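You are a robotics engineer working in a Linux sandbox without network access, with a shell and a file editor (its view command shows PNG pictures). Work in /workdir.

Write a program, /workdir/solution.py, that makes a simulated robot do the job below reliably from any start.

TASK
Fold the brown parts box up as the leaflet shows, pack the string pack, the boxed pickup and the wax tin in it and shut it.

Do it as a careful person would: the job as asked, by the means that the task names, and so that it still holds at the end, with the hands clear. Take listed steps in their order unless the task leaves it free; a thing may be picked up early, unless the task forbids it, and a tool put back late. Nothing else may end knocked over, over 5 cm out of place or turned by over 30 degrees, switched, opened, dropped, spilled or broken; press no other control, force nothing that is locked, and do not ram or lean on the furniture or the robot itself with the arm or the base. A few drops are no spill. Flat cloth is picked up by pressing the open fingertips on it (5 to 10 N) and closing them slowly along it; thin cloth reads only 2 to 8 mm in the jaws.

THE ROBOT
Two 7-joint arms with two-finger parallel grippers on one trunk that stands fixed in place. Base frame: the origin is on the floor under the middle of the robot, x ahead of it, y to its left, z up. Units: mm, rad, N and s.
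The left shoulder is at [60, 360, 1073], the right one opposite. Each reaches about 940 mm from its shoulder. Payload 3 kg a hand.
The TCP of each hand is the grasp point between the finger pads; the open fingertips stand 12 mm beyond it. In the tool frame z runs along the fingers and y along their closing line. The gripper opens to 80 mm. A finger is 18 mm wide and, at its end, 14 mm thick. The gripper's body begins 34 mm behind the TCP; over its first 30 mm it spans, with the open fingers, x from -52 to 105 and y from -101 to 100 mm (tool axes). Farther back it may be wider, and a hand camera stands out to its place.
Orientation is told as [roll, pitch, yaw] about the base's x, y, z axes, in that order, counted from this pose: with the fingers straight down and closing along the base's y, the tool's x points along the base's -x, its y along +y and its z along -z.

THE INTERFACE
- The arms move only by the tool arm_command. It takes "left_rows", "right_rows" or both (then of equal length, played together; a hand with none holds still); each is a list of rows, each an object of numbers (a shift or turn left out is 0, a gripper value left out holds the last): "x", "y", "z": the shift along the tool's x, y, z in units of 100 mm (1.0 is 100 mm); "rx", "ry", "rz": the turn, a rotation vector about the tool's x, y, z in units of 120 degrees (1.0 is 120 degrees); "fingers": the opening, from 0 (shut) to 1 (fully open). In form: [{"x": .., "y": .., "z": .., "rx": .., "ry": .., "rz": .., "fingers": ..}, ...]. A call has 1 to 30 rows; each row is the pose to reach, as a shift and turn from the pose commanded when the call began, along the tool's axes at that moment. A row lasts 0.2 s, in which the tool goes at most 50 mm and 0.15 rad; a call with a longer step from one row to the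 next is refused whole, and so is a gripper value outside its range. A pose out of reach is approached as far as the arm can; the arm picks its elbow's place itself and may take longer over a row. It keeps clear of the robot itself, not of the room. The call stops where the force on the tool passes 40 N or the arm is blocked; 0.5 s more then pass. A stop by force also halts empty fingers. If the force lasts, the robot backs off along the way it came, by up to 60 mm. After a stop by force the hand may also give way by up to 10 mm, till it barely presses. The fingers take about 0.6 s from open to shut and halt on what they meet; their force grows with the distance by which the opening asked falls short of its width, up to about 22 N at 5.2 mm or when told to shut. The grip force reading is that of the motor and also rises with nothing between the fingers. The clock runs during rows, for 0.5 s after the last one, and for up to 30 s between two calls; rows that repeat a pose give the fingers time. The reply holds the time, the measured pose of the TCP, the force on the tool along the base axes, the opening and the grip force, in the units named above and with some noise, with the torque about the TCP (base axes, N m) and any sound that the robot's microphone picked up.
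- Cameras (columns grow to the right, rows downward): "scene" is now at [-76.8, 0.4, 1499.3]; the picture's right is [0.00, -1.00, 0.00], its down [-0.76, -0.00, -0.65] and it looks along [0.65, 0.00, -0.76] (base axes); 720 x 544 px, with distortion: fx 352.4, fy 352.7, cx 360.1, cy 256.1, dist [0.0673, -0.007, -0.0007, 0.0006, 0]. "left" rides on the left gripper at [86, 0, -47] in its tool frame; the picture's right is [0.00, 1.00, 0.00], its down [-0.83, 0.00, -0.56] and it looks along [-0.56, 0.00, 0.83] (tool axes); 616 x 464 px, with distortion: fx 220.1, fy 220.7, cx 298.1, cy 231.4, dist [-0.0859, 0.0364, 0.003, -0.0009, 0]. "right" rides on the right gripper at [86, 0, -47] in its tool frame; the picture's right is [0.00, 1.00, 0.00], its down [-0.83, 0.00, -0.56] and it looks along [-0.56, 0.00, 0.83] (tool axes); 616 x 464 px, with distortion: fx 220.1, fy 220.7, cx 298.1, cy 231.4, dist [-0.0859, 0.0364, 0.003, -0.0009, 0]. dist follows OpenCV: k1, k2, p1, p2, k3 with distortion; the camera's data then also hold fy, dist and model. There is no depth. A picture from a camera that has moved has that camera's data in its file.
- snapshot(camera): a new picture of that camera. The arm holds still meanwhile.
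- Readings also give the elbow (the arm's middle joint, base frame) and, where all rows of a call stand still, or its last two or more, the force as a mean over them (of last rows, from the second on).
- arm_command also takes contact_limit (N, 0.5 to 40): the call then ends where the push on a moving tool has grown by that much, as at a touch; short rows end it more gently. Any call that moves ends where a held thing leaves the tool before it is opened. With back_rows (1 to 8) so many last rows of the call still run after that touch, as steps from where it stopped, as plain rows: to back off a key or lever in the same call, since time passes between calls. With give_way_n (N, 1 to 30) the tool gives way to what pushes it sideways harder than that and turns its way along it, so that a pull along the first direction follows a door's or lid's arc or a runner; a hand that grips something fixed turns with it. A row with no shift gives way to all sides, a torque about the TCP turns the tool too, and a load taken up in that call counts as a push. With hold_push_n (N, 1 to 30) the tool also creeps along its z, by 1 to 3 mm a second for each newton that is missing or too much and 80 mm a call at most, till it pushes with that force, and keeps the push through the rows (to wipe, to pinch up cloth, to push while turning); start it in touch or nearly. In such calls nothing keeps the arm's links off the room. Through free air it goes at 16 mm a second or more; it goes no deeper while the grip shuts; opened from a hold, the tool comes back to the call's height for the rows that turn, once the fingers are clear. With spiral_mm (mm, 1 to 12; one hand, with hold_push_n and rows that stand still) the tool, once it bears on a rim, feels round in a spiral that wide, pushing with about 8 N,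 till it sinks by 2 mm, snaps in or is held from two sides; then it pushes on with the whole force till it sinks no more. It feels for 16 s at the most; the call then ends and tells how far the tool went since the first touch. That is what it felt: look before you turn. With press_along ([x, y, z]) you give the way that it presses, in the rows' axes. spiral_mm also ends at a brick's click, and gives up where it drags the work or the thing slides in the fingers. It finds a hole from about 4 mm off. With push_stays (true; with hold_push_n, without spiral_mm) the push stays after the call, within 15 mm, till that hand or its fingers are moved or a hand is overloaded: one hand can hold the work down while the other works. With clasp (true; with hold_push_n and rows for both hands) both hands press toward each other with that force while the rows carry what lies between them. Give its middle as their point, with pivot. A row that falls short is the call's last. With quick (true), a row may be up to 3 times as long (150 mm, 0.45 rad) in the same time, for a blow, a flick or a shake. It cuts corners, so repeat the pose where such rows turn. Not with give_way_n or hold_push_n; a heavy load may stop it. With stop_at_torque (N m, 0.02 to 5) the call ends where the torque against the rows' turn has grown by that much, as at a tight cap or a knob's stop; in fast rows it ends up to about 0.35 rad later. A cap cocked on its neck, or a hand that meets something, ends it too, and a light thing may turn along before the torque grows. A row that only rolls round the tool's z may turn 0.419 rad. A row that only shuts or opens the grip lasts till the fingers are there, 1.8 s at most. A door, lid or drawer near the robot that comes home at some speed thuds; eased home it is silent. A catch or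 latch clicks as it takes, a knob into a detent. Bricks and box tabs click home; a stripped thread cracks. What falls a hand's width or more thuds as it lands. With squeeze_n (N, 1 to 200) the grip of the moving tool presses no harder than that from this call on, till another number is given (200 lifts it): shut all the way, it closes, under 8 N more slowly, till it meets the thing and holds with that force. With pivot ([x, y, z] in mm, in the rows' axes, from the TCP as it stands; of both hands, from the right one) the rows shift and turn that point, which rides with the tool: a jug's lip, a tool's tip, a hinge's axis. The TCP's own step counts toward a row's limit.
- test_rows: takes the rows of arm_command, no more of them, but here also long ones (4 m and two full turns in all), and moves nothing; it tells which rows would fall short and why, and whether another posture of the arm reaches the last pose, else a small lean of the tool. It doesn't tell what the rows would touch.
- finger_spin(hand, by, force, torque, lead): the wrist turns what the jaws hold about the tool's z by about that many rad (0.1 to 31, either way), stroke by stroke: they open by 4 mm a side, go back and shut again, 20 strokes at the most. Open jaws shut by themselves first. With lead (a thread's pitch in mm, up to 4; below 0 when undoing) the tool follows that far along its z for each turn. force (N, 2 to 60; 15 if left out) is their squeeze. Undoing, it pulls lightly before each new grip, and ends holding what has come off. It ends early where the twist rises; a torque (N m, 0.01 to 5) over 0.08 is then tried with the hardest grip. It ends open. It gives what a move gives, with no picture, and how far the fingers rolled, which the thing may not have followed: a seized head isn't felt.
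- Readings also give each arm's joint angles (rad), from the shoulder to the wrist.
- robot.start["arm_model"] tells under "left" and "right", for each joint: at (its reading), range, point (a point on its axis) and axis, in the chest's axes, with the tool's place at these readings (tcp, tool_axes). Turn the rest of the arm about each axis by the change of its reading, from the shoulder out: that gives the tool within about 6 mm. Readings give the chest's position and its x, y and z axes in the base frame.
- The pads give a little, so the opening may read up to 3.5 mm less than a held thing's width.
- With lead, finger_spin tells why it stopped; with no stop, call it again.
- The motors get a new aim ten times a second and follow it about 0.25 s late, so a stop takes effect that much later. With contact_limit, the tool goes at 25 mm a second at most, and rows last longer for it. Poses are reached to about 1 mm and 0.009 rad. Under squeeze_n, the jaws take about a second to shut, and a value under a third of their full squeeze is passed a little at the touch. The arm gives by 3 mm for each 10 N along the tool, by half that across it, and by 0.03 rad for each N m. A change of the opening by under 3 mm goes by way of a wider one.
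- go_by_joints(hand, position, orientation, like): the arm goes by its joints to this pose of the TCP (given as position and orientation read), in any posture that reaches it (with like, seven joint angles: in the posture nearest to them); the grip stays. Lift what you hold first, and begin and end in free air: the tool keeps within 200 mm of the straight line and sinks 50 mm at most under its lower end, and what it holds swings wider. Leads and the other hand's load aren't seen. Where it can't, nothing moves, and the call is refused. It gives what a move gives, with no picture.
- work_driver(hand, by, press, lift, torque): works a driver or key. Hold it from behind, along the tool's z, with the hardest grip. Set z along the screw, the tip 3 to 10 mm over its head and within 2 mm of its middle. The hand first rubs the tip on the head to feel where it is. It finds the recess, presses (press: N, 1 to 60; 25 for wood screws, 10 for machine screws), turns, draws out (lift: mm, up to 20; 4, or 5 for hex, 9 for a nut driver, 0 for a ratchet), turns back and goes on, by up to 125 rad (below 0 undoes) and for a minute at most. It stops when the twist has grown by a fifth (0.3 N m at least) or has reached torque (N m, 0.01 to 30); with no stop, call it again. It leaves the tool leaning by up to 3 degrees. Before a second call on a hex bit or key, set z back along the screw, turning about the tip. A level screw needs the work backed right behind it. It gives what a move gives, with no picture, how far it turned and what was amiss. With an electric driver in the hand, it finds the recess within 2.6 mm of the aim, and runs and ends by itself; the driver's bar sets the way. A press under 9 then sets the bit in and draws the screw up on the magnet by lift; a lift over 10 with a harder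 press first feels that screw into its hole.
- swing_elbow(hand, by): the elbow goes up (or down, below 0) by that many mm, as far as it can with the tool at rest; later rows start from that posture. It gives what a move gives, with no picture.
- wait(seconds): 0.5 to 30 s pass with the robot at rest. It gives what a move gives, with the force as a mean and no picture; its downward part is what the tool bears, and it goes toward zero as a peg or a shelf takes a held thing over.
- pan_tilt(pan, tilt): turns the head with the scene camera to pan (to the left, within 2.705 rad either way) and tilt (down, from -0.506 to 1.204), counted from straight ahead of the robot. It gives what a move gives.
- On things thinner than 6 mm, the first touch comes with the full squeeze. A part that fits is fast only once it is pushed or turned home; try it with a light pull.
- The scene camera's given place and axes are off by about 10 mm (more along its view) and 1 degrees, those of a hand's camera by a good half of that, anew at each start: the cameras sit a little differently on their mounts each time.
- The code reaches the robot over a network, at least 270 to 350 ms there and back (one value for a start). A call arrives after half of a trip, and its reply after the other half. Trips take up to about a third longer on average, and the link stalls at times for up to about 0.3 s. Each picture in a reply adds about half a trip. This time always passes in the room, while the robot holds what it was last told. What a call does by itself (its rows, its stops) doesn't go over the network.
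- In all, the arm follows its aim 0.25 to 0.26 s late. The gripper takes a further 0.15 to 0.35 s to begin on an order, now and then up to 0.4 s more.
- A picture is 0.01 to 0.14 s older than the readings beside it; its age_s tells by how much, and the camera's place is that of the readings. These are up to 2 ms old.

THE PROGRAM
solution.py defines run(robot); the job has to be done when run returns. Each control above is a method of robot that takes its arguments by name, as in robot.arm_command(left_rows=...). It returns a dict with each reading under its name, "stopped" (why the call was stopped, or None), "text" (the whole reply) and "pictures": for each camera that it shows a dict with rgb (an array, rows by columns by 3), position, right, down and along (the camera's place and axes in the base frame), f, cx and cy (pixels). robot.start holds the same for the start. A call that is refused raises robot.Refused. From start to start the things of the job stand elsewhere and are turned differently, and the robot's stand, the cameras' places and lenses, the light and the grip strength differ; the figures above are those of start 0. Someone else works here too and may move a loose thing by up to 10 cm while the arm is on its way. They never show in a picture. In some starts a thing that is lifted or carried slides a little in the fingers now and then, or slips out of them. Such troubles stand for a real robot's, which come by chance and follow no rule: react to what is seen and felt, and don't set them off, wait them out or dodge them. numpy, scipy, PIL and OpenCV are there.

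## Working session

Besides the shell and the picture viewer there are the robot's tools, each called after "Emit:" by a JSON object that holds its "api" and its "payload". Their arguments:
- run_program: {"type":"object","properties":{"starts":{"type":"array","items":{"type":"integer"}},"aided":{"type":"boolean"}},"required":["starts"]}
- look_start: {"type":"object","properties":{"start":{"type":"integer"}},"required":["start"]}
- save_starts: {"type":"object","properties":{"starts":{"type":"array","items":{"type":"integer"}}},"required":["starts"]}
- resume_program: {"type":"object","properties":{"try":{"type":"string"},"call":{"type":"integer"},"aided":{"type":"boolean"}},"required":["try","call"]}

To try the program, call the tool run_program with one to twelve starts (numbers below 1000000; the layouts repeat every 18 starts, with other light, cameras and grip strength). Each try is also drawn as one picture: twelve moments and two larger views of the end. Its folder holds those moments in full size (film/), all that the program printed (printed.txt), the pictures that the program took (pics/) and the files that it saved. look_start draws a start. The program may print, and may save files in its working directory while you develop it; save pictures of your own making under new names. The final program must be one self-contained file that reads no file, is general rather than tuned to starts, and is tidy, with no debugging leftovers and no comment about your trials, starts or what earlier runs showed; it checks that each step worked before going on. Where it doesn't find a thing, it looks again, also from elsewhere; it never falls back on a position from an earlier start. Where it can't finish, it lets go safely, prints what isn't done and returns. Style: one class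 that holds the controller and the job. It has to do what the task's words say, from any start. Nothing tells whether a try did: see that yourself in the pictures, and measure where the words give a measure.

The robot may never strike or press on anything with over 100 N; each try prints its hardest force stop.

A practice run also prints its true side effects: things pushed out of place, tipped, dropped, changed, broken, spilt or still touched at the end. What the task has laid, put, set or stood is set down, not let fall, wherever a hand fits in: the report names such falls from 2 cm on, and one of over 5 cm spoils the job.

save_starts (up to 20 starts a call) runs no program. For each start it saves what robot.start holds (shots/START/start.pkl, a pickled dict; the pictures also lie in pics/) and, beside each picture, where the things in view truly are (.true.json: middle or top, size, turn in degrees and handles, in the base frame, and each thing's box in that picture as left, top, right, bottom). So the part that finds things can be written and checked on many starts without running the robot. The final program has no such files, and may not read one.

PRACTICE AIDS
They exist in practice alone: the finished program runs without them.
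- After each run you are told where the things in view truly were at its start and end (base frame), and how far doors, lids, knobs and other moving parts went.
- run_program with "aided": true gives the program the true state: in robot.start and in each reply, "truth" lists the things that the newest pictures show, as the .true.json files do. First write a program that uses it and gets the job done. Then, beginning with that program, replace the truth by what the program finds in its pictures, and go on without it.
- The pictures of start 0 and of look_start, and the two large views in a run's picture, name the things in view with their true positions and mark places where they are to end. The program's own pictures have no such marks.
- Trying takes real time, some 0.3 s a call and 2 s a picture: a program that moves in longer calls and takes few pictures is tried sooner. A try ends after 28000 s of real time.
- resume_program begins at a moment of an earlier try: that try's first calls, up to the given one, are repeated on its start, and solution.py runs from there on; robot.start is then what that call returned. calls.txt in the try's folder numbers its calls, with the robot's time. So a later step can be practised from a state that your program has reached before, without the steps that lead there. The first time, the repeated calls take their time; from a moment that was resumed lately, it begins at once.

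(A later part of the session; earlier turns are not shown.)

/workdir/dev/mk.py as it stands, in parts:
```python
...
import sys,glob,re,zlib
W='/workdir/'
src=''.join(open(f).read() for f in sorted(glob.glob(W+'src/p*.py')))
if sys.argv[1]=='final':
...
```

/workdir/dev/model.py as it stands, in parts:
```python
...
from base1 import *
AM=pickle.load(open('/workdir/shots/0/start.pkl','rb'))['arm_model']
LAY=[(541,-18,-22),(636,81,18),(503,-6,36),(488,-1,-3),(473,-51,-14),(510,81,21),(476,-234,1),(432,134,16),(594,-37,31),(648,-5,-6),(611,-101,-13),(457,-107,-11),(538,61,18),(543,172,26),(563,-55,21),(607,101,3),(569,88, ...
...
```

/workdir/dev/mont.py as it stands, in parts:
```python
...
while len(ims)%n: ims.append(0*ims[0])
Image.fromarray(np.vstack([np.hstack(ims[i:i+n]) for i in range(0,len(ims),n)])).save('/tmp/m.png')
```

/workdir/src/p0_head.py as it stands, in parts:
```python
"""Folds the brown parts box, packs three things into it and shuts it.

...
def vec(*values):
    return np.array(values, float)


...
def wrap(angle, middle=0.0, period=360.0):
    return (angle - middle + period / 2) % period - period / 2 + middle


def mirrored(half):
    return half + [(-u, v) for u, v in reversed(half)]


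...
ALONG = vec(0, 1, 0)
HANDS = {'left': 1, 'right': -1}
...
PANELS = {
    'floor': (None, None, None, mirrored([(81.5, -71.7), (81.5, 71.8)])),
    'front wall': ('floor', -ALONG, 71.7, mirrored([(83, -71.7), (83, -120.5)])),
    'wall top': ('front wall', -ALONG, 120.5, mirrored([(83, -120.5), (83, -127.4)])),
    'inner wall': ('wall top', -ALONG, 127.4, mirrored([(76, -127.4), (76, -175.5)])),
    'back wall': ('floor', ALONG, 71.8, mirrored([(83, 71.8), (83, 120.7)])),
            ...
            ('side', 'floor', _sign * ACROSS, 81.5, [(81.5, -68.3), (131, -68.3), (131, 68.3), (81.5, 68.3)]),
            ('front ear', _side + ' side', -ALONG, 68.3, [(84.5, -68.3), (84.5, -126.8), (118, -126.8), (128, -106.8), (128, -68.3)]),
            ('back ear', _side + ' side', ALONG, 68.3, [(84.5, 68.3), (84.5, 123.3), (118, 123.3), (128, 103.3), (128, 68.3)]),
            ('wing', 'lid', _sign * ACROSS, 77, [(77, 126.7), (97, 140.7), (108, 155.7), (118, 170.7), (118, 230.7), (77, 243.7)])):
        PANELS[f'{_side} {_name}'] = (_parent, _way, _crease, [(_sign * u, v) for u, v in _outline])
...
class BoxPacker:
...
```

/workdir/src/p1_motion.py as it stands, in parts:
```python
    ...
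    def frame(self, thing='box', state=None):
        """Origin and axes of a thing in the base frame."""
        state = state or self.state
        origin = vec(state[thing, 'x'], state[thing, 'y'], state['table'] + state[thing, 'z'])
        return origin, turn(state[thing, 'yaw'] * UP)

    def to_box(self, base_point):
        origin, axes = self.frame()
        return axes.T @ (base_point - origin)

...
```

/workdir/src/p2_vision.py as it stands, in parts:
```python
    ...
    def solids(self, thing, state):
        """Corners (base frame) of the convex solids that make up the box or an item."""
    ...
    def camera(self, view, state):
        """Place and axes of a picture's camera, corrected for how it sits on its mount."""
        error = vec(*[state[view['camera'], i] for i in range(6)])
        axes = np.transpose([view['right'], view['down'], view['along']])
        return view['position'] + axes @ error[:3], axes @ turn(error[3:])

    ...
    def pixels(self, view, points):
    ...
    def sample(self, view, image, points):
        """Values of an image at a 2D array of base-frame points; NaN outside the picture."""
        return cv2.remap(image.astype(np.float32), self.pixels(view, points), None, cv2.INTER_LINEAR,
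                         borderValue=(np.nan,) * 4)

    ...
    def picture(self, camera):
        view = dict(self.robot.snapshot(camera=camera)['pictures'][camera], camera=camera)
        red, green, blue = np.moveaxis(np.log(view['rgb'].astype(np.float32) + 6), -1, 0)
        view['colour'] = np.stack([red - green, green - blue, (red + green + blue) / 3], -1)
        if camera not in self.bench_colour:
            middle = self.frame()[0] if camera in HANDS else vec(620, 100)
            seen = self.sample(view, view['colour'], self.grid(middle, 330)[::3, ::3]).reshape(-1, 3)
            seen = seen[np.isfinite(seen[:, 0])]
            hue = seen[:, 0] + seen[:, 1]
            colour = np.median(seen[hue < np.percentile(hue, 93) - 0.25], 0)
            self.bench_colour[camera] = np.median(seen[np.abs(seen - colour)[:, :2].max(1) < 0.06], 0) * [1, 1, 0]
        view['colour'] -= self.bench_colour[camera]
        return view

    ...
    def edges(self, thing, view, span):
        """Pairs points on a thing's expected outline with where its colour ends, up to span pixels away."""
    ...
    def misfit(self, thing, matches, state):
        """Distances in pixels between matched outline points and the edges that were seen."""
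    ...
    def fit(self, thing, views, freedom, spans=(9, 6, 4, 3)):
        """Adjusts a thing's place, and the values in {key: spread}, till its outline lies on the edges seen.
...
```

```bash
cd /workdir; ls runs/038_start0; tail -n 20 runs/038*/log.txt
```

```text
calls.txt
film
film.png
log.txt
pics
printed.txt
s046.pkl
solution.py
v008.pkl
v013.pkl
v016.pkl
v020.pkl
v023.pkl
v031.pkl
v034.pkl
v038.pkl
v041.pkl
==> runs/038_start0/log.txt <==
#46 == survey t=78 real=43 box[-0.4 -1.7]y-0.2 Ns=0 Fs=0 NFe=-0 FFe=-0 NBe=0 F=-0 T=-0 I=0 B=-0 Lid=-0 Nw=0 Fl=0 
737.9526800501257 [-2.0 -1.4 8.5 -0.0 0.5 -0.3] [0.5 -0.7 -11.1 -0.4 0.9 -0.2] [-9.5 -1.0 31.5 0.0 0.5 -0.5]

==> runs/038_start13/log.txt <==
   !#28 right hand out of reach, approached as far as the arm can: row 15 (row 15: the arm is stretched; short by 42.0 mm and 0.035 rad)
'); say(c.state['table'],*[f1([c.state[h,i] for i in range(6)]) for h in ('left','right','scene')]); c.robot.pan_tilt(pan=-1.5,tilt=0)
    ~~~~~~~~^^
  File "solution.py", line 539, in survey
    self.hover(hand, self.to_box(middle + vec(*offset, 0)), attitude_of(tool, hand), height, grip=80)
    ~~~~~~~~~~^^^^^^^^^^^^^^^^^^^^^^^^^^^^^^^^^^^^^^^^^^^^^^^^^^^^^^^^^^^^^^^^^^^^^^^^^^^^^^^^^^^^^^^
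  File "solution.py", line 275, in hover
    self.move(hand, (vec(point[0], point[1], height), attitude), grip=grip)
    ~~~~~~~~~^^^^^^^^^^^^^^^^^^^^^^^^^^^^^^^^^^^^^^^^^^^^^^^^^^^^^^^^^^^^^^
  File "solution.py", line 254, in move
    return self.play({hand: poses + poses[-1:] * rest}, **options)
           ~~~~~~~~~^^^^^^^^^^^^^^^^^^^^^^^^^^^^^^^^^^^^^^^^^^^^^^
  File "solution.py", line 222, in play
    raise RuntimeError(stopped or 'a pose is out of reach')
RuntimeError: a pose is out of reach

#28 STOP L[0 220 200] F[0 -0 1] g0 R[-22 15 271] F[-0 -0 0] g80 box[-13.6 -25.5]y0.7 Ns=-0 Fs=-0 NBe=0 FBe=0 F=-0 T=-0 B=-0 Lid=-0 Nw=0 Fw=0 Fl=0 

==> runs/038_start9/log.txt <==
   !#28 right hand out of reach, approached as far as the arm can: row 11 (row 11: the arm is stretched; short by 34.0 mm and 0.035 rad)
'); say(c.state['table'],*[f1([c.state[h,i] for i in range(6)]) for h in ('left','right','scene')]); c.robot.pan_tilt(pan=-1.5,tilt=0)
    ~~~~~~~~^^
  File "solution.py", line 539, in survey
    self.hover(hand, self.to_box(middle + vec(*offset, 0)), attitude_of(tool, hand), height, grip=80)
    ~~~~~~~~~~^^^^^^^^^^^^^^^^^^^^^^^^^^^^^^^^^^^^^^^^^^^^^^^^^^^^^^^^^^^^^^^^^^^^^^^^^^^^^^^^^^^^^^^
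  File "solution.py", line 275, in hover
    self.move(hand, (vec(point[0], point[1], height), attitude), grip=grip)
    ~~~~~~~~~^^^^^^^^^^^^^^^^^^^^^^^^^^^^^^^^^^^^^^^^^^^^^^^^^^^^^^^^^^^^^^
  File "solution.py", line 254, in move
    return self.play({hand: poses + poses[-1:] * rest}, **options)
           ~~~~~~~~~^^^^^^^^^^^^^^^^^^^^^^^^^^^^^^^^^^^^^^^^^^^^^^
  File "solution.py", line 222, in play
    raise RuntimeError(stopped or 'a pose is out of reach')
RuntimeError: a pose is out of reach

#28 STOP L[-265 381 200] F[-0 -1 1] g0 R[-9 19 268] F[0 -0 0] g80 box[-21.5 2.3]y0.1 Ns=-0 Fs=-0 NFe=-0 FFe=-0 NBe=0 FBe=0 F=-0 T=-0 I=0 B=-0 Nw=0 
```

```bash
cd /workdir/dev; cat > off.py <<'E'
import glob,pickle,sys,os
from PIL import Image
W='/workdir/'
exec(''.join(open(f).read() for f in sorted(glob.glob(W+'src/p*.py'))))
np.set_printoptions(precision=1,suppress=True,linewidth=200)
class Fake:
    start=pickle.load(open(W+'shots/0/start.pkl','rb'))
    def snapshot(s,camera): return {'pictures':{camera:s.pic}}
def new():
    c=BoxPacker(Fake()); c.log=c.mark=lambda *a,**k:None; return c
def load(c,f,state=False):
    d=pickle.load(open(f,'rb')); d['pic']['rgb']=cv2.imdecode(d['pic']['rgb'],1); c.robot.pic=d['pic']
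    if state: c.state=dict(d['state']); c.bench_colour=dict(d['bench'])
    v=c.picture(d['camera']); v['truth']=d['truth']; v['file']=f; return v
def draw(c,v,thing='box',z=2,edges=True):
    im=cv2.resize(v['rgb'],None,fx=z,fy=z,interpolation=cv2.INTER_CUBIC)
    P=lambda p:((c.pixels(v,p)+.5)*z-.5)
    for s in c.solids(thing,c.state):
        r=s[1::2]; pts=np.concatenate([np.linspace(a,b,6) for a,b in zip(r,np.roll(r,-1,0))])
        cv2.polylines(im,[(P(pts)*16).astype(np.int32)],True,(0,255,255),1,cv2.LINE_AA,4)
    if edges:
        m=c.edges(thing,v,4); eye,ax=c.camera(v,c.state)
        for p in P(eye+m['rays']@ax.T): cv2.circle(im,tuple((p*16).astype(int)),16,(255,0,0),-1,cv2.LINE_AA,4)
    return im
def save(ims,n=3,f='/tmp/m.png'):
    ims=[cv2.resize(i,ims[0].shape[1::-1]) for i in ims]
    while len(ims)%n: ims.append(0*ims[0])
    Image.fromarray(np.vstack([np.hstack(ims[i:i+n]) for i in range(0,len(ims),n)])).save(f)
E
cat > cal.py <<'E'
from off import *
c=new(); V=[load(c,f,True) for f in sorted(glob.glob(W+'runs/038_start0/v*.pkl'))]
c.state=pickle.load(open(W+'runs/038_start0/s046.pkl','rb'))['state']; c.state['table']=740
mounts = {(hand, i): 10 if i < 3 else 0.7 for hand in HANDS for i in range(6)}
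print(c.fit('box',V[1:],mounts),c.frame()[0],c.state['box','yaw'],c.state['edge bias'],[vec(*[c.state[h,i] for i in range(6)]) for h in HANDS])
for x in V[1]['truth'].values():
    if 'box ' in x['name']: print(x['name'][16:],c.to_box(vec(*x.get('centre',x.get('top')))),x.get('size'))
S=3; vs=np.arange(-190,305,1/S); us=np.arange(140,-140,-1/S); Vv,U=np.meshgrid(vs,us); o,B=c.frame(); P=np.stack([U,Vv,0*U+3],-1)@B.T+o
im=np.nanmedian([c.sample(v,v['rgb'],P) for v in V[1:]],0).astype(np.uint8)
for n,p in PANELS.items():
    cv2.polylines(im,[(np.array([((v+190)*S,(140-u)*S) for u,v in p[3]])*16).astype(np.int32)],True,(0,0,255),1,cv2.LINE_AA,4) if 'near' not in n else 0
save([im],1)
E
python3 cal.py
```

```text
0.8172293364377182 [542.1 -16.5 740. ] -22.23553159128889 0.2692069664129239 [array([-2.2,  0.2,  7.4,  0.1,  0.5, -0.3]), array([  0.4,   0.7, -12.5,  -0.3,   0.9,  -0.2])]
inside [-0.3  0.4  3. ] [136.0, 106.0]
back wall [ 0.1 94.6  1. ] None
right back ear [106.3  93.7   1. ] None
left back ear [-105.8   94.5    1. ] None
right side [106.3  -1.3   1. ] None
left side [-106.7   -0.9    1. ] None
lid [  0.3 186.5   1. ] None
front wall [ -0.2 -97.8   1. ] None
inner wall [  -1.2 -153.3    1. ] None
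left lid wing [-95.  189.7   1. ] None
right lid wing [ 95.5 188.7   1. ] None
wall top [  -0.9 -125.1    1. ] None
```

View /tmp/m.png

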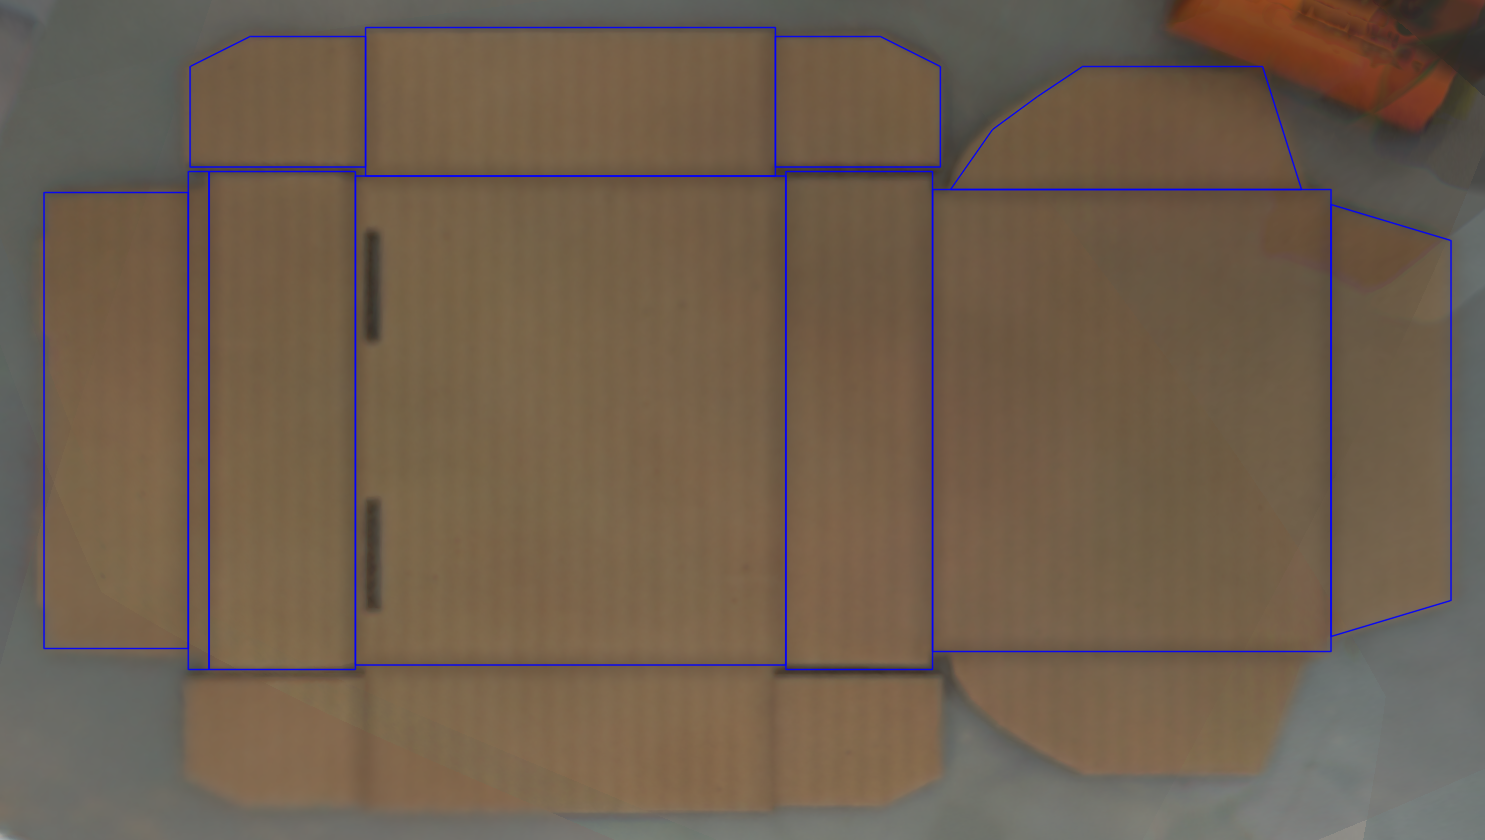

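```bash
cd /workdir/dev; python3 - <<'E'
s=open('../src/p0_head.py').read()
s=s.replace("mirrored([(76, -127.4), (76, -175.5)])","mirrored([(77.5, -127.4), (77.5, -174)])")
s=s.replace("(118, -126.8), (128, -106.8), (128, -68.3)","(119.5, -126.8), (129.5, -106.8), (129.5, -68.3)").replace("(118, 123.3), (128, 103.3), (128, 68.3)","(119.5, 123.3), (129.5, 103.3), (129.5, 68.3)")
s=s.replace("[(77, 126.7), (97, 140.7), (108, 155.7), (118, 170.7), (118, 230.7), (77, 243.7)])):","[(77, 126.7), (87, 131), (102, 146), (118, 172), (118, 231), (77, 245)]),\n            ('tab', 'inner wall', -ALONG, 174, [(26, -174), (28, -177), (61, -177), (63, -174)])):")
open('../src/p0_head.py','w').write(s)
E
cat > cal2.py <<'E'
from off import *
from collections import defaultdict
R=defaultdict(list)
names=[(n,p) for n,x in PANELS.items() for p in x[3] for z in (0,1)]
for run in sys.argv[1:]:
    c=new(); V=[load(c,f,True) for f in sorted(glob.glob(W+f'runs/{run}/v*.pkl'))]; V=[v for v in V if v['camera']!='scene'][:10]
    c.state=pickle.load(open(sorted(glob.glob(W+f'runs/{run}/s*.pkl'))[0],'rb'))['state']; c.state['table']=740
    for p in PANELS: c.state[p]=0.
    T={}
    for v in V: T.update(v['truth'])
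    ref={'':(0,0),' back wall':(0,96.25),' right side':(106.25,0),' left side':(-106.25,0),' front wall':(0,-96.2),' wall top':(0,-124)}
    c.state['box','yaw']+=np.mean([wrap(np.degrees(np.arctan2(x['axis'][1],x['axis'][0]))-c.state['box','yaw'],0,90) for x in T.values() if 'axis' in x])
    d=c.frame()[1]@np.mean([c.to_box(vec(*T['brown parts box'+k]['centre']))-vec(*r,1) for k,r in ref.items()],0); c.state['box','x']+=d[0]; c.state['box','y']+=d[1]
    tr=dict(c.state)
    mounts = {(hand, i): 10 if i < 3 else 0.7 for hand in HANDS for i in range(6)}
    for name,vs,fr in (('both',V,{}),('both+z',V,{'table':15}),('left',[v for v in V if v['camera']=='left'],{}),('right',[v for v in V if v['camera']=='right'],{})):
        c.state=dict(tr); q=c.fit('box',vs,{**mounts,**fr}); print(run,name,f'{q:.2f}',c.to_box(c.frame(state=tr)[0]),f"{tr['box','yaw']-c.state['box','yaw']:.2f} {c.state['edge bias']:.2f}",*[vec(*[c.state[h,i] for i in range(6)]) for h in HANDS])
    c.state=dict(tr); c.fit('box',V,{**mounts,('box','x'):1e-3,('box','y'):1e-3,('box','yaw'):1e-3})
    for v in V:
        m=c.edges('box',v,4); sc=np.linalg.norm(m['normals'],axis=1); e=c.misfit('box',[m],c.state)/sc
        for (a,b),t,x,w in zip(m['ends'],m['parts'][:,0],e,sc):
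            pa,pb=[(abs(names[i][1][0]),names[i][1][1]) for i in (a,b)]
            if pa>pb: pa,pb,t=pb,pa,1-t
            R[names[a][0].replace('near ','').replace('far ',''),pa,pb].append((t,x,w))
for k,r in R.items():
    r=np.array(r)
    if len(r)>12: p=np.polyfit(r[:,0],r[:,1],1,w=r[:,2]) if r[:,0].std()>.1 else (0,r[:,1].mean()); print(k,len(r),f'{np.median(r[:,1]):.1f} ends {p[1]:.1f} {p[0]+p[1]:.1f} sd {r[:,1].std():.1f}')
E
python3 cal2.py 038_start0
```

```text
038_start0 both 0.88 [-0.  -0.5  0. ] -0.12 -0.16 [ 0.4 -0.1  7.   0.1  0.1 -0.3] [ -0.4   0.6 -11.8  -0.2   1.   -0.2]
038_start0 both+z 0.88 [ 0.2 -0.5  1.2] -0.08 -0.03 [-0.2 -1.2  7.7  0.   0.1 -0.2] [ -0.1  -0.2 -11.   -0.3   1.   -0.2]
038_start0 left 0.87 [ 0.  -0.8  0. ] -0.14 -0.09 [-0.4 -0.1  6.8  0.1  0.2 -0.3] [  0.5  -0.7 -11.1  -0.4   0.9  -0.2]
038_start0 right 0.89 [ 0.1 -0.4  0. ] -0.07 -0.13 [-2.  -1.4  8.5 -0.   0.5 -0.3] [ -0.1   0.8 -11.8  -0.2   1.   -0.1]
('inner wall', (77.5, -174), (77.5, -127.4)) 143 0.0 ends -1.7 1.5 sd 1.1
('inner wall', (77.5, -174), (77.5, -174)) 115 0.2 ends 0.2 0.1 sd 0.8
('lid', (77, 253.5), (77, 253.5)) 14 0.6 ends 1.2 1.1 sd 1.0
('lid', (77, 120.7), (77, 253.5)) 37 1.7 ends 2.3 1.3 sd 1.3
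('flap', (60, 293.5), (60, 293.5)) 173 0.9 ends 0.8 1.0 sd 0.5
('flap', (60, 293.5), (72, 253.5)) 122 0.6 ends 0.9 0.9 sd 0.7
('side', (131, -68.3), (131, 68.3)) 495 -0.5 ends -0.6 -0.3 sd 0.4
('front ear', (129.5, -106.8), (129.5, -68.3)) 117 -0.8 ends -0.7 -0.9 sd 0.4
('front ear', (119.5, -126.8), (129.5, -106.8)) 63 -0.3 ends -0.2 -0.4 sd 0.5
('front ear', (84.5, -126.8), (119.5, -126.8)) 108 0.9 ends 0.8 0.9 sd 0.6
('back ear', (84.5, 123.3), (119.5, 123.3)) 123 2.3 ends 2.7 2.2 sd 0.7
('back ear', (119.5, 123.3), (129.5, 103.3)) 80 0.2 ends 0.6 0.2 sd 0.5
('back ear', (129.5, 68.3), (129.5, 103.3)) 128 -0.8 ends -0.5 -0.7 sd 0.5
('wing', (77, 245), (118, 231)) 142 1.7 ends 2.4 1.3 sd 1.6
('wing', (118, 172), (118, 231)) 202 0.1 ends -0.1 0.5 sd 1.5
('wing', (102, 146), (118, 172)) 105 0.9 ends 1.4 -0.1 sd 0.7
('wing', (87, 131), (102, 146)) 78 1.6 ends 1.5 1.5 sd 0.7
('wing', (77, 126.7), (87, 131)) 20 0.7 ends 0.0 1.4 sd 0.8
('tab', (28, -177), (61, -177)) 96 0.1 ends -0.1 0.1 sd 0.8
```

```bash
cd /workdir; for r in $(grep -l "try: .*test_over" runs/*/solution.py) runs/013_start3/solution.py runs/016_start3/solution.py $(grep -l "try: .*test_roll" runs/*/solution.py); do d=$(dirname $r); echo "== $d $(tail -2 $r | head -1)"; grep -v "^   !" $d/printed.txt | cut -c1-120 | head -24; done | head -150
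```

```text
== runs/018_start3     try: test_over(c)
#14 start box[0 0 1]y0t0 Ls=78 Rs=81 LFe=-1 RFe=-1 LBe=-1 RBe=-1 F=0 T=-0 I=-0 B=0 Lid=-0 Rw=0 
#15 fold R[-54 -27 27] F[-10.7 -4.0 6.8] box[3 -2 1]y2t0 Ls=145 LFe=-23 LBe=-23 
#16 set R[-117 -29 35] F[0.0 -0.2 -0.8] box[3 -2 1]y2t0 Ls=83 LFe=-8 LBe=-8 
#17 fold R[-54 -28 24] F[-17.8 -4.7 18.0] box[5 -2 1]y3t0 Ls=146 Rs=80 LFe=-21 LBe=-27 
#18 set R[-117 -28 36] F[-0.1 -0.2 0.1] box[5 -2 1]y3t0 Ls=85 LFe=-8 LBe=-10 
#19 fold R[-55 -27 22] F[-21.3 -2.1 26.8] box[6 -3 1]y3t0 Ls=146 LFe=-20 LBe=-27 
#20 set R[-117 -26 36] F[0.1 0.0 0.3] box[6 -3 1]y3t0 Ls=86 LFe=-8 LBe=-11 
#21 STOP L[54 41 8] F[0.6 -0.8 3.6] R[-53 -24 26] F[0.6 5.3 6.6] box[10 -4 1]y5t0 Ls=143 Rs=78 LFe=-20 RFe=-1 LBe=-20 RB
== runs/013_start3     try: ears(c)
  posture [-1.6 -0.3 2.0 2.5 0.8 0.6 -1.7] [-2.4 -3.0 0.4 2.5 3.2 2.6 -1.2] [-1.3 -1.4 1.6 2.4 1.6 1.5 -2.1] None
  posture [-0.2 -0.0 0.8 2.8 -0.2 0.3 0.8] [0.3 -0.0 0.4 2.8 -0.2 0.3 0.8] [-0.2 0.0 0.8 2.8 -0.2 0.3 0.8] None
#14 ear R[-52 -46 14] F[0.2 -0.3 -0.3] box[0 0 1]y0t0 Ls=74 LFe=141 
#15 set box[0 0 2]y0t0 LFe=76 
#22 ear R[50 -40 14] F[-1.0 1.4 -0.2] box[0 0 1]y0t0 Rs=79 RFe=143 
#23 set box[0 0 2]y0t0 RFe=77 
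  posture [-1.2 -1.3 1.4 2.5 1.3 1.5 -2.2] [-2.4 -2.8 0.4 2.6 2.6 2.9 -1.7] [-1.3 -1.4 1.4 2.5 1.3 1.6 -2.2] None
  posture [-0.7 -1.4 1.6 2.6 1.6 1.3 -0.2] [-2.0 -3.2 0.4 2.8 3.1 2.6 0.7] [-0.7 -1.4 1.6 2.6 1.6 1.3 -0.2] None
#44 ear L[-51 44 15] F[-0.4 0.2 0.2] box[0 0 2]y0t0 LBe=142 
#45 set box[0 0 2]y0t0 LBe=76 
  posture [-1.6 -1.2 1.8 1.9 1.3 1.4 -3.4] [-2.3 -2.6 0.4 2.0 2.9 2.5 -2.9] [-1.6 -1.5 1.6 1.9 1.5 1.6 -3.4] None
#52 ear L[53 44 15] F[0.7 0.5 0.0] box[0 0 2]y0t0 RBe=143 
#53 set box[0 0 2]y0t0 RBe=77 
  posture [-1.2 -1.3 1.4 2.5 1.2 1.5 -2.2] [-2.4 -2.8 0.4 2.6 2.5 2.9 -1.8] [-1.3 -1.4 1.4 2.5 1.3 1.6 -2.2] None
#59 ears box[0 0 1]y0t0 LFe=75 LBe=76 RBe=77 F=0 T=-0 I=0 B=0 Lid=0 Lw=0 Rw=0 Fl=0 
  posture [-1.2 -1.4 1.6 2.2 1.5 1.5 -1.8] [-2.1 -2.8 0.4 2.3 2.9 2.6 -1.1] [-1.2 -1.4 1.6 2.2 1.4 1.4 -1.8] None
#63 ears box[0 0 1]y0t0 Ls=74 Rs=78 LFe=75 RFe=77 LBe=76 RBe=77 F=0 B=0 Lid=0 Lw=0 Rw=0 
== runs/016_start3     try: front1(c); front2(c)
#3 up R[-0 -139 15] F[-0.5 -0.7 0.4] box[0 0 1]y0t0 Ls=74 Rs=77 LFe=75 RFe=77 LBe=76 RBe=77 F=10 T=10 I=61 
#4 F R[1 -138 29] F[0.5 -4.6 -0.9] box[0 0 1]y0t0 F=14 I=58 
#5 F R[1 -131 39] F[-1.4 -3.8 1.1] box[0 0 1]y0t0 F=25 
#6 F R[1 -116 53] F[2.6 -4.8 2.3] box[0 0 1]y0t0 F=44 
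#7 F R[0 -95 63] F[1.3 -2.8 2.7] box[0 0 1]y0t0 Ls=73 Rs=76 LFe=80 RFe=82 F=65 I=56 
#8 F R[0 -80 64] F[0.3 -1.8 4.8] box[0 0 1]y0t0 LFe=86 RFe=86 F=78 
#9 set box[0 -1 1]y0t0 Ls=72 Rs=76 LFe=76 RFe=77 LBe=76 RBe=77 F=37 T=3 I=34 B=0 Lid=-0 
#22 start R[-0 -160 43] F[-0.1 0.4 0.6] box[0 0 2]y0t0 LFe=76 RFe=77 LBe=76 RBe=77 F=37 T=3 I=34 B=-0 Lid=0 Lw=0 Rw=0 
#23 F R[-1 -137 59] F[1.9 -0.9 0.6] box[0 0 2]y0t0 F=50 I=36 
#24 F R[-0 -102 68] F[0.1 -0.9 0.5] box[0 0 3]y0t1 LFe=82 RFe=83 F=70 T=5 I=44 
#25 F R[-0 -68 62] F[-0.2 -1.9 0.4] box[0 0 3]y0t2 LFe=96 RFe=93 F=91 I=47 B=2 
#26 roll -15 g=33.0/32.4 f=0.2 R[-0 -58 56] F[0.6 -2.7 1.5] box[0 0 1]y0t0 LFe=106 RFe=109 F=95 T=11 I=55 
#27 roll 0 g=31.1/30.3 f=3.2 R[-0 -56 52] F[-0.3 -0.8 8.8] box[0 0 1]y0t0 LFe=115 RFe=114 I=69 B=-0 
#28 roll 20 g=30.1/28.8 f=3.4 R[0 -54 53] F[-6.1 -7.6 27.9] box[0 0 1]y0t0 LFe=118 RFe=118 T=19 I=62 
#29 STOP L[2 151 4] F[1.6 1.4 6.8] R[2 -54 55] F[0.4 -1.7 5.4] box[1 0 1]y0t0 LFe=111 RFe=111 LBe=76 RBe=77 F=94 T=16 I=
== runs/019_start3     try: c.snap('right'); test_roll(c)
#2 F R[0 -137 58] F[0.1 0.0 0.3] box[0 0 2]y0t0 Ls=72 Rs=76 LFe=76 RFe=77 LBe=76 RBe=77 F=50 T=3 I=36 
#3 F R[0 -102 67] F[-1.9 -1.2 1.1] box[0 0 3]y0t1 LFe=82 RFe=83 F=70 T=6 I=44 
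#4 F R[0 -82 65] F[0.6 -1.2 -0.1] box[0 0 3]y0t1 LFe=87 RFe=87 F=82 I=47 
#5 roll -20 R[-0 -72 56] F[0.3 -1.0 4.0] box[0 0 1]y0t0 LFe=93 RFe=90 F=87 T=9 I=57 
#6 roll -10 R[-0 -71 52] F[-1.3 0.6 8.0] box[0 0 1]y0t0 Ls=74 LFe=95 RFe=91 I=65 
#7 roll 0 R[-0 -68 51] F[-0.9 2.9 12.4] box[0 0 1]y0t0 LFe=99 RFe=94 F=90 T=10 I=69 
#8 dither R[0 -68 46] F[0.1 1.6 4.9] box[0 0 1]y0t0 Ls=79 Rs=79 LFe=89 RFe=89 F=88 I=87 
#9 dither R[-0 -68 44] F[-0.2 0.1 3.1] box[0 0 1]y0t0 I=92 
#10 dither R[-0 -67 43] F[0.0 1.4 3.3] box[0 0 1]y0t0 Ls=81 Rs=81 F=87 I=95 
#11 dither R[-0 -67 41] F[0.3 2.2 3.0] box[0 0 1]y0t0 I=101 
== runs/020_start3     try: c.snap('right'); test_roll2(c)
#2 roll 20 g=39.8/38.8 f=0.9 R[0 -64 40] F[0.0 0.2 3.7] box[0 0 1]y0t0 Ls=82 Rs=82 LFe=89 RFe=90 LBe=76 RBe=77 F=89 T=10
#3 roll 40 g=32.2/32.3 f=2.5 R[1 -62 38] F[0.9 2.8 13.9] box[0 -1 1]y0t0 T=16 I=110 
#4 roll 55 g=27.2/26.6 f=3.5 R[1 -62 33] F[-0.7 6.0 11.2] box[0 -1 1]y0t0 Ls=84 Rs=84 T=23 I=114 
#5 roll 70 g=21.0/19.5 f=12.5 R[1 -64 30] F[-0.6 3.6 10.0] box[0 -1 1]y0t0 Ls=86 Rs=86 T=33 I=118 
#6 roll 80 g=15.0/13.9 f=5.2 R[0 -67 27] F[2.6 1.3 10.7] box[0 -1 2]y0t0 T=42 I=123 
#7 roll 90 g=9.6/7.8 f=17.1 R[1 -69 24] F[-0.4 2.3 5.3] box[0 -1 2]y0t0 T=53 
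#8 pinch g=8.4 f=38.6 R[1 -70 23] F[0.3 -1.1 7.8] box[0 -1 2]y0t0 Ls=88 Rs=88 T=58 
#10 loose R[0 -69 23] F[2.0 3.8 -0.5] box[0 -1 3]y0t0 T=50 
#11 palm R[0 -70 14] F[-0.1 3.5 2.8] box[0 -1 2]y0t0 T=55 I=121 
#12 palm R[0 -71 11] F[-0.3 3.5 2.2] box[0 -1 2]y0t0 
#13 palm R[0 -70 9] F[-0.3 2.3 3.7] box[0 -1 2]y0t0 
#14 palm R[0 -70 9] F[-4.1 3.0 7.4] box[1 -1 2]y0t0 
#15 palm R[0 -70 9] F[-4.7 0.8 12.7] box[1 -1 2]y0t0 T=58 I=118 
#16 open R[1 -70 19] F[-0.3 2.1 0.6] box[1 -1 2]y0t0 Ls=88 Rs=88 LFe=90 RFe=90 LBe=76 RBe=77 F=89 T=45 I=110 B=-0 Lid=0 
== runs/021_start3     try: c.snap('right'); test_roll3(c)
#2 pinch g=11.3 f=2.0 R[0 -69 11] F[0.6 3.2 0.9] box[0 0 2]y0t0 Ls=88 Rs=88 LFe=90 RFe=90 LBe=76 RBe=77 F=91 T=57 I=121 
#3 palm R[1 -68 9] F[-2.4 0.2 11.6] box[1 0 2]y0t0 T=58 I=119 
#4 palm R[1 -68 8] F[-1.9 3.5 17.9] box[1 0 2]y0t0 T=70 I=108 
#5 palm R[1 -68 7] F[-5.5 -1.7 30.5] box[1 0 2]y0t0 
#6 pinch g=9.0 f=32.8 R[1 -69 7] F[-7.2 -3.2 30.5] box[1 -1 2]y0t0 T=73 
#7 open R[1 -69 8] F[0.8 2.0 2.5] box[1 -1 2]y0t0 F=89 T=62 I=104 
#8 open R[1 -70 55] F[-0.3 -0.4 0.8] box[1 -1 2]y0t0 Ls=86 Rs=86 LFe=86 RFe=87 LBe=76 RBe=77 F=64 T=39 I=75 B=-0 Lid=0 L
== runs/022_start3     try: c.snap('right'); test_roll4(c)
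#2 loose [-0.2 -69.4 10.2] F[0 1 0] g=31.6/1 S=87.6,87.7 FTI=89.6,49.5,115.8 tab -53.9,6.9
#4 STOP L[0 151 29] F[-0.7 0.7 1.9] R[-1 -69 11] F[-2.8 2.0 0.8] box[-1 -4 3]y0t0 Ls=88 Rs=88 LFe=90 LBe=76 RBe=77 F=90 
== runs/023_start3     try: c.snap('right'); test_roll4(c)
#2 loose [0.1 -69.3 10.5] F[1 2 2] g=20.2/1 S=87.7,87.7 FTI=90.1,53.9,118.5 tab -59.6,5.2
#7 ears L[0 77 49] F[-0.2 0.3 1.6] box[0 -7 2]y0t0 Ls=88 Rs=88 LFe=90 LBe=76 RBe=77 F=90 T=48 I=116 
#8 ears L[1 77 47] F[-2.6 3.3 16.6] box[0 -7 2]y0t0 Ls=90 
#8 held [0.3 -69.8 10.4] F[0 0 1] g=20.5/2 S=89.7,87.3 FTI=89.8,48.1,116.6 tab -53.5,7.1
#9 pinch [-0.0 -72.4 9.4] F[0 -6 -1] g=12.3/7 S=89.7,87.6 FTI=90.5,53.3,121.6 tab -61.7,4.9
#10 palm [0.5 -72.1 9.0] F[-3 -8 15] g=12.3/7 S=89.5,87.8 FTI=90.5,55.2,120.1 tab -61.9,4.7
#11 palm [1.0 -71.8 8.6] F[-7 -11 25] g=12.4/9 S=89.5,87.9 FTI=90.5,58.7,116.4 tab -61.5,4.4
#12 sq [1.1 -71.1 7.5] F[-4 -8 23] g=13.8/6 S=89.5,88.2 FTI=90.5,67.2,106.5 tab -59.9,3.6
#13 palm [1.2 -70.9 7.2] F[-6 -8 27] g=14.6/5 S=89.4,88.3 FTI=90.5,69.6,104.0 tab -59.7,3.3
#14 sq [1.4 -70.8 7.2] F[-5 -9 26] g=14.6/5 S=89.4,88.3 FTI=90.5,69.5,103.9 tab -59.5,3.3
#15 palm [1.5 -70.7 7.2] F[-6 -10 27] g=14.7/4 S=89.4,88.3 FTI=90.5,69.5,103.8 tab -59.4,3.3
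#16 sq [1.6 -70.8 7.2] F[-4 -9 28] g=13.9/10 S=89.4,88.3 FTI=90.4,69.7,103.7 tab -59.5,3.3
#17 palm [1.8 -70.8 7.4] F[-3 -8 24] g=13.9/10 S=89.5,88.3 FTI=90.3,69.7,103.8 tab -59.6,3.3
#18 sq [1.9 -71.2 7.4] F[-5 -9 26] g=13.6/17 S=89.5,88.3 FTI=89.9,69.9,104.3 tab -60.2,3.3
#19 palm [2.2 -71.3 7.3] F[-2 -11 23] g=12.9/17 S=89.6,88.3 FTI=89.9,69.6,105.5 tab -61.0,3.3
#20 open [2.0 -70.1 7.3] F[-1 -6 23] g=29.7/0 S=89.6,88.3 FTI=90.6,69.2,105.9 tab -61.0,3.2
== runs/024_start3     try: c.snap('right'); test_roll5(c)
#2 up [-0.5 -68.1 14.4] F[0 2 -0] g=30.8/2 S=90.4,87.4 FTI=89.5,46.1,115.3 tab -51.0,8.3
#3 sq [-0.2 -69.5 14.5] F[1 -3 0] g=12.0/5 S=90.5,87.8 FTI=90.5,53.1,121.6 tab -61.6,5.0
#4 palm [-0.1 -70.0 9.3] F[-2 -6 9] g=12.1/5 S=91.2,87.9 FTI=90.5,54.4,120.6 tab -61.7,4.8
#5 palm [0.2 -69.9 9.1] F[-5 -7 14] g=12.4/5 S=91.1,88.8 FTI=90.5,55.8,119.2 tab -61.6,4.7
#6 palm [0.6 -69.3 8.0] F[-8 -9 25] g=12.7/8 S=91.0,89.1 FTI=90.5,61.8,113.0 tab -61.1,4.1
#7 palm [0.6 -69.2 7.2] F[-8 -10 30] g=13.1/8 S=90.9,89.3 FTI=90.0,69.5,105.7 tab -61.1,3.3
#8 sq [0.8 -69.3 7.1] F[-6 -10 31] g=13.3/11 S=90.9,89.4 FTI=89.9,69.5,105.7 tab -61.1,3.3
#9 palm [1.0 -69.2 7.2] F[-8 -9 28] g=13.2/10 S=90.9,89.5 FTI=89.9,69.5,105.7 tab -61.1,3.3
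#10 sq [1.1 -69.3 7.4] F[-6 -10 30] g=12.3/18 S=90.9,89.6 FTI=89.9,69.6,105.9 tab -61.3,3.3
#11 palm [1.3 -69.2 7.4] F[-3 -10 26] g=12.3/17 S=91.0,89.6 FTI=89.9,69.6,106.2 tab -61.6,3.3
#12 open [1.4 -70.4 8.4] F[1 3 2] g=30.3/0 S=91.1,89.6 FTI=88.9,59.6,105.6 tab -53.2,6.2
#13 open [1.1 -68.8 8.3] F[3 -0 8] g=29.8/0 S=91.3,89.7 FTI=90.3,62.1,101.4 tab -51.5,5.9
== runs/025_start3     try: c.snap('right'); test_roll5(c)
#2 up [-0.6 -68.4 12.8] F[0 3 1] g=30.8/1 S=90.2,87.4 FTI=89.6,46.6,116.3 tab -52.1,7.8
#3 sq [-0.5 -70.1 11.6] F[-1 -2 0] g=9.0/17 S=90.5,87.7 FTI=90.5,58.6,120.8 tab -65.3,4.2
#4 palm [-0.5 -70.3 8.9] F[-1 -1 11] g=9.0/16 S=90.5,87.9 FTI=90.5,59.9,119.6 tab -65.3,4.1
#5 palm [-0.4 -70.3 8.8] F[-1 -2 19] g=9.0/17 S=90.6,88.0 FTI=90.5,60.6,118.9 tab -65.2,4.0
#6 palm [-0.2 -70.4 8.1] F[-2 -2 26] g=9.0/17 S=90.7,88.1 FTI=90.5,61.4,118.2 tab -65.3,3.9
#7 palm [-0.1 -70.4 7.9] F[-2 0 31] g=9.0/18 S=90.7,88.5 FTI=90.3,63.3,116.4 tab -65.3,3.8
#8 wig [-0.1 -70.4 7.8] F[-3 -0 31] g=9.0/17 S=90.7,88.7 FTI=90.3,64.3,115.5 tab -65.3,3.7
#9 wig [-0.1 -70.4 7.7] F[-2 -3 31] g=9.1/17 S=90.7,88.8 FTI=90.2,65.3,114.5 tab -65.3,3.6
#10 wig [-0.1 -70.5 7.6] F[0 0 33] g=9.1/18 S=90.7,88.9 FTI=90.2,66.3,113.6 tab -65.3,3.5
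#11 open [-0.3 -70.1 8.8] F[1 2 2] g=30.4/1 S=91.1,89.1 FTI=89.0,57.7,107.4 tab -53.2,6.4
#12 open [-0.3 -70.1 8.5] F[2 4 12] g=30.4/1 S=91.1,89.1 FTI=88.9,59.2,105.9 tab -53.1,6.3
== runs/026_start3     try: c.snap('right'); test_roll5(c)
#2 up [-0.5 -58.9 11.7] F[2 -3 -1] g=34.6/1 S=90.5,87.3 FTI=88.0,42.2,106.2 tab -41.5,14.2
#3 palm [0.8 -57.3 9.7] F[-1 -1 13] g=34.6/0 S=90.4,88.1 FTI=86.9,47.6,98.6 tab -39.7,15.5
#4 palm [0.8 -57.2 8.9] F[-1 -2 20] g=34.4/0 S=90.6,88.4 FTI=87.4,59.2,88.7 tab -39.9,13.3
#5 palm [1.2 -57.0 7.5] F[-2 -4 28] g=34.4/2 S=90.8,88.9 FTI=86.9,72.0,76.2 tab -39.5,12.0
#6 palm [1.3 -56.9 7.3] F[-2 -3 31] g=34.5/3 S=90.8,89.1 FTI=86.9,74.3,73.6 tab -39.2,11.9
#8 up [-0.1 -58.3 12.2] F[-1 -3 -0] g=34.4/3 S=90.7,89.1 FTI=86.6,56.1,90.6 tab -39.5,14.6
#10 sq [-0.1 -61.0 12.0] F[1 -5 -0] g=26.4/4 S=90.8,89.0 FTI=88.4,54.1,103.2 tab -47.2,9.3
#12 sq [0.6 -63.3 11.3] F[-1 1 -0] g=19.2/1 S=90.7,88.9 FTI=89.2,56.1,109.9 tab -54.0,6.3
#13 sq [0.7 -68.0 11.5] F[2 -3 -1] g=8.8/39 S=90.9,89.1 FTI=90.4,61.3,118.3 tab -65.3,4.0
#14 sq [0.4 -68.2 11.6] F[-0 0 1] g=9.1/24 S=91.2,89.4 FTI=90.5,60.7,118.8 tab -65.2,4.0
#15 palm [0.4 -68.4 10.7] F[-2 -1 19] g=9.1/24 S=91.2,89.5 FTI=90.4,61.3,118.3 tab -65.3,4.0
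#16 palm [0.5 -68.5 10.2] F[-1 -1 28] g=9.1/25 S=91.2,89.7 FTI=90.3,63.4,116.3 tab -65.3,3.8
#17 open [-0.8 -67.2 5.4] F[-2 1 28] g=13.0/0 S=91.2,89.9 FTI=90.5,88.4,92.1 tab -65.2,0.8
#18 palm [-0.8 -67.3 5.4] F[-2 0 28] g=13.0/0 S=91.2,90.0 FTI=90.4,88.7,91.8 tab -65.2,0.8
#19 open [-2.5 -69.7 5.5] F[2 1 5] g=30.2/0 S=91.2,90.0 FTI=89.4,88.4,90.8 tab -64.1,1.0
```

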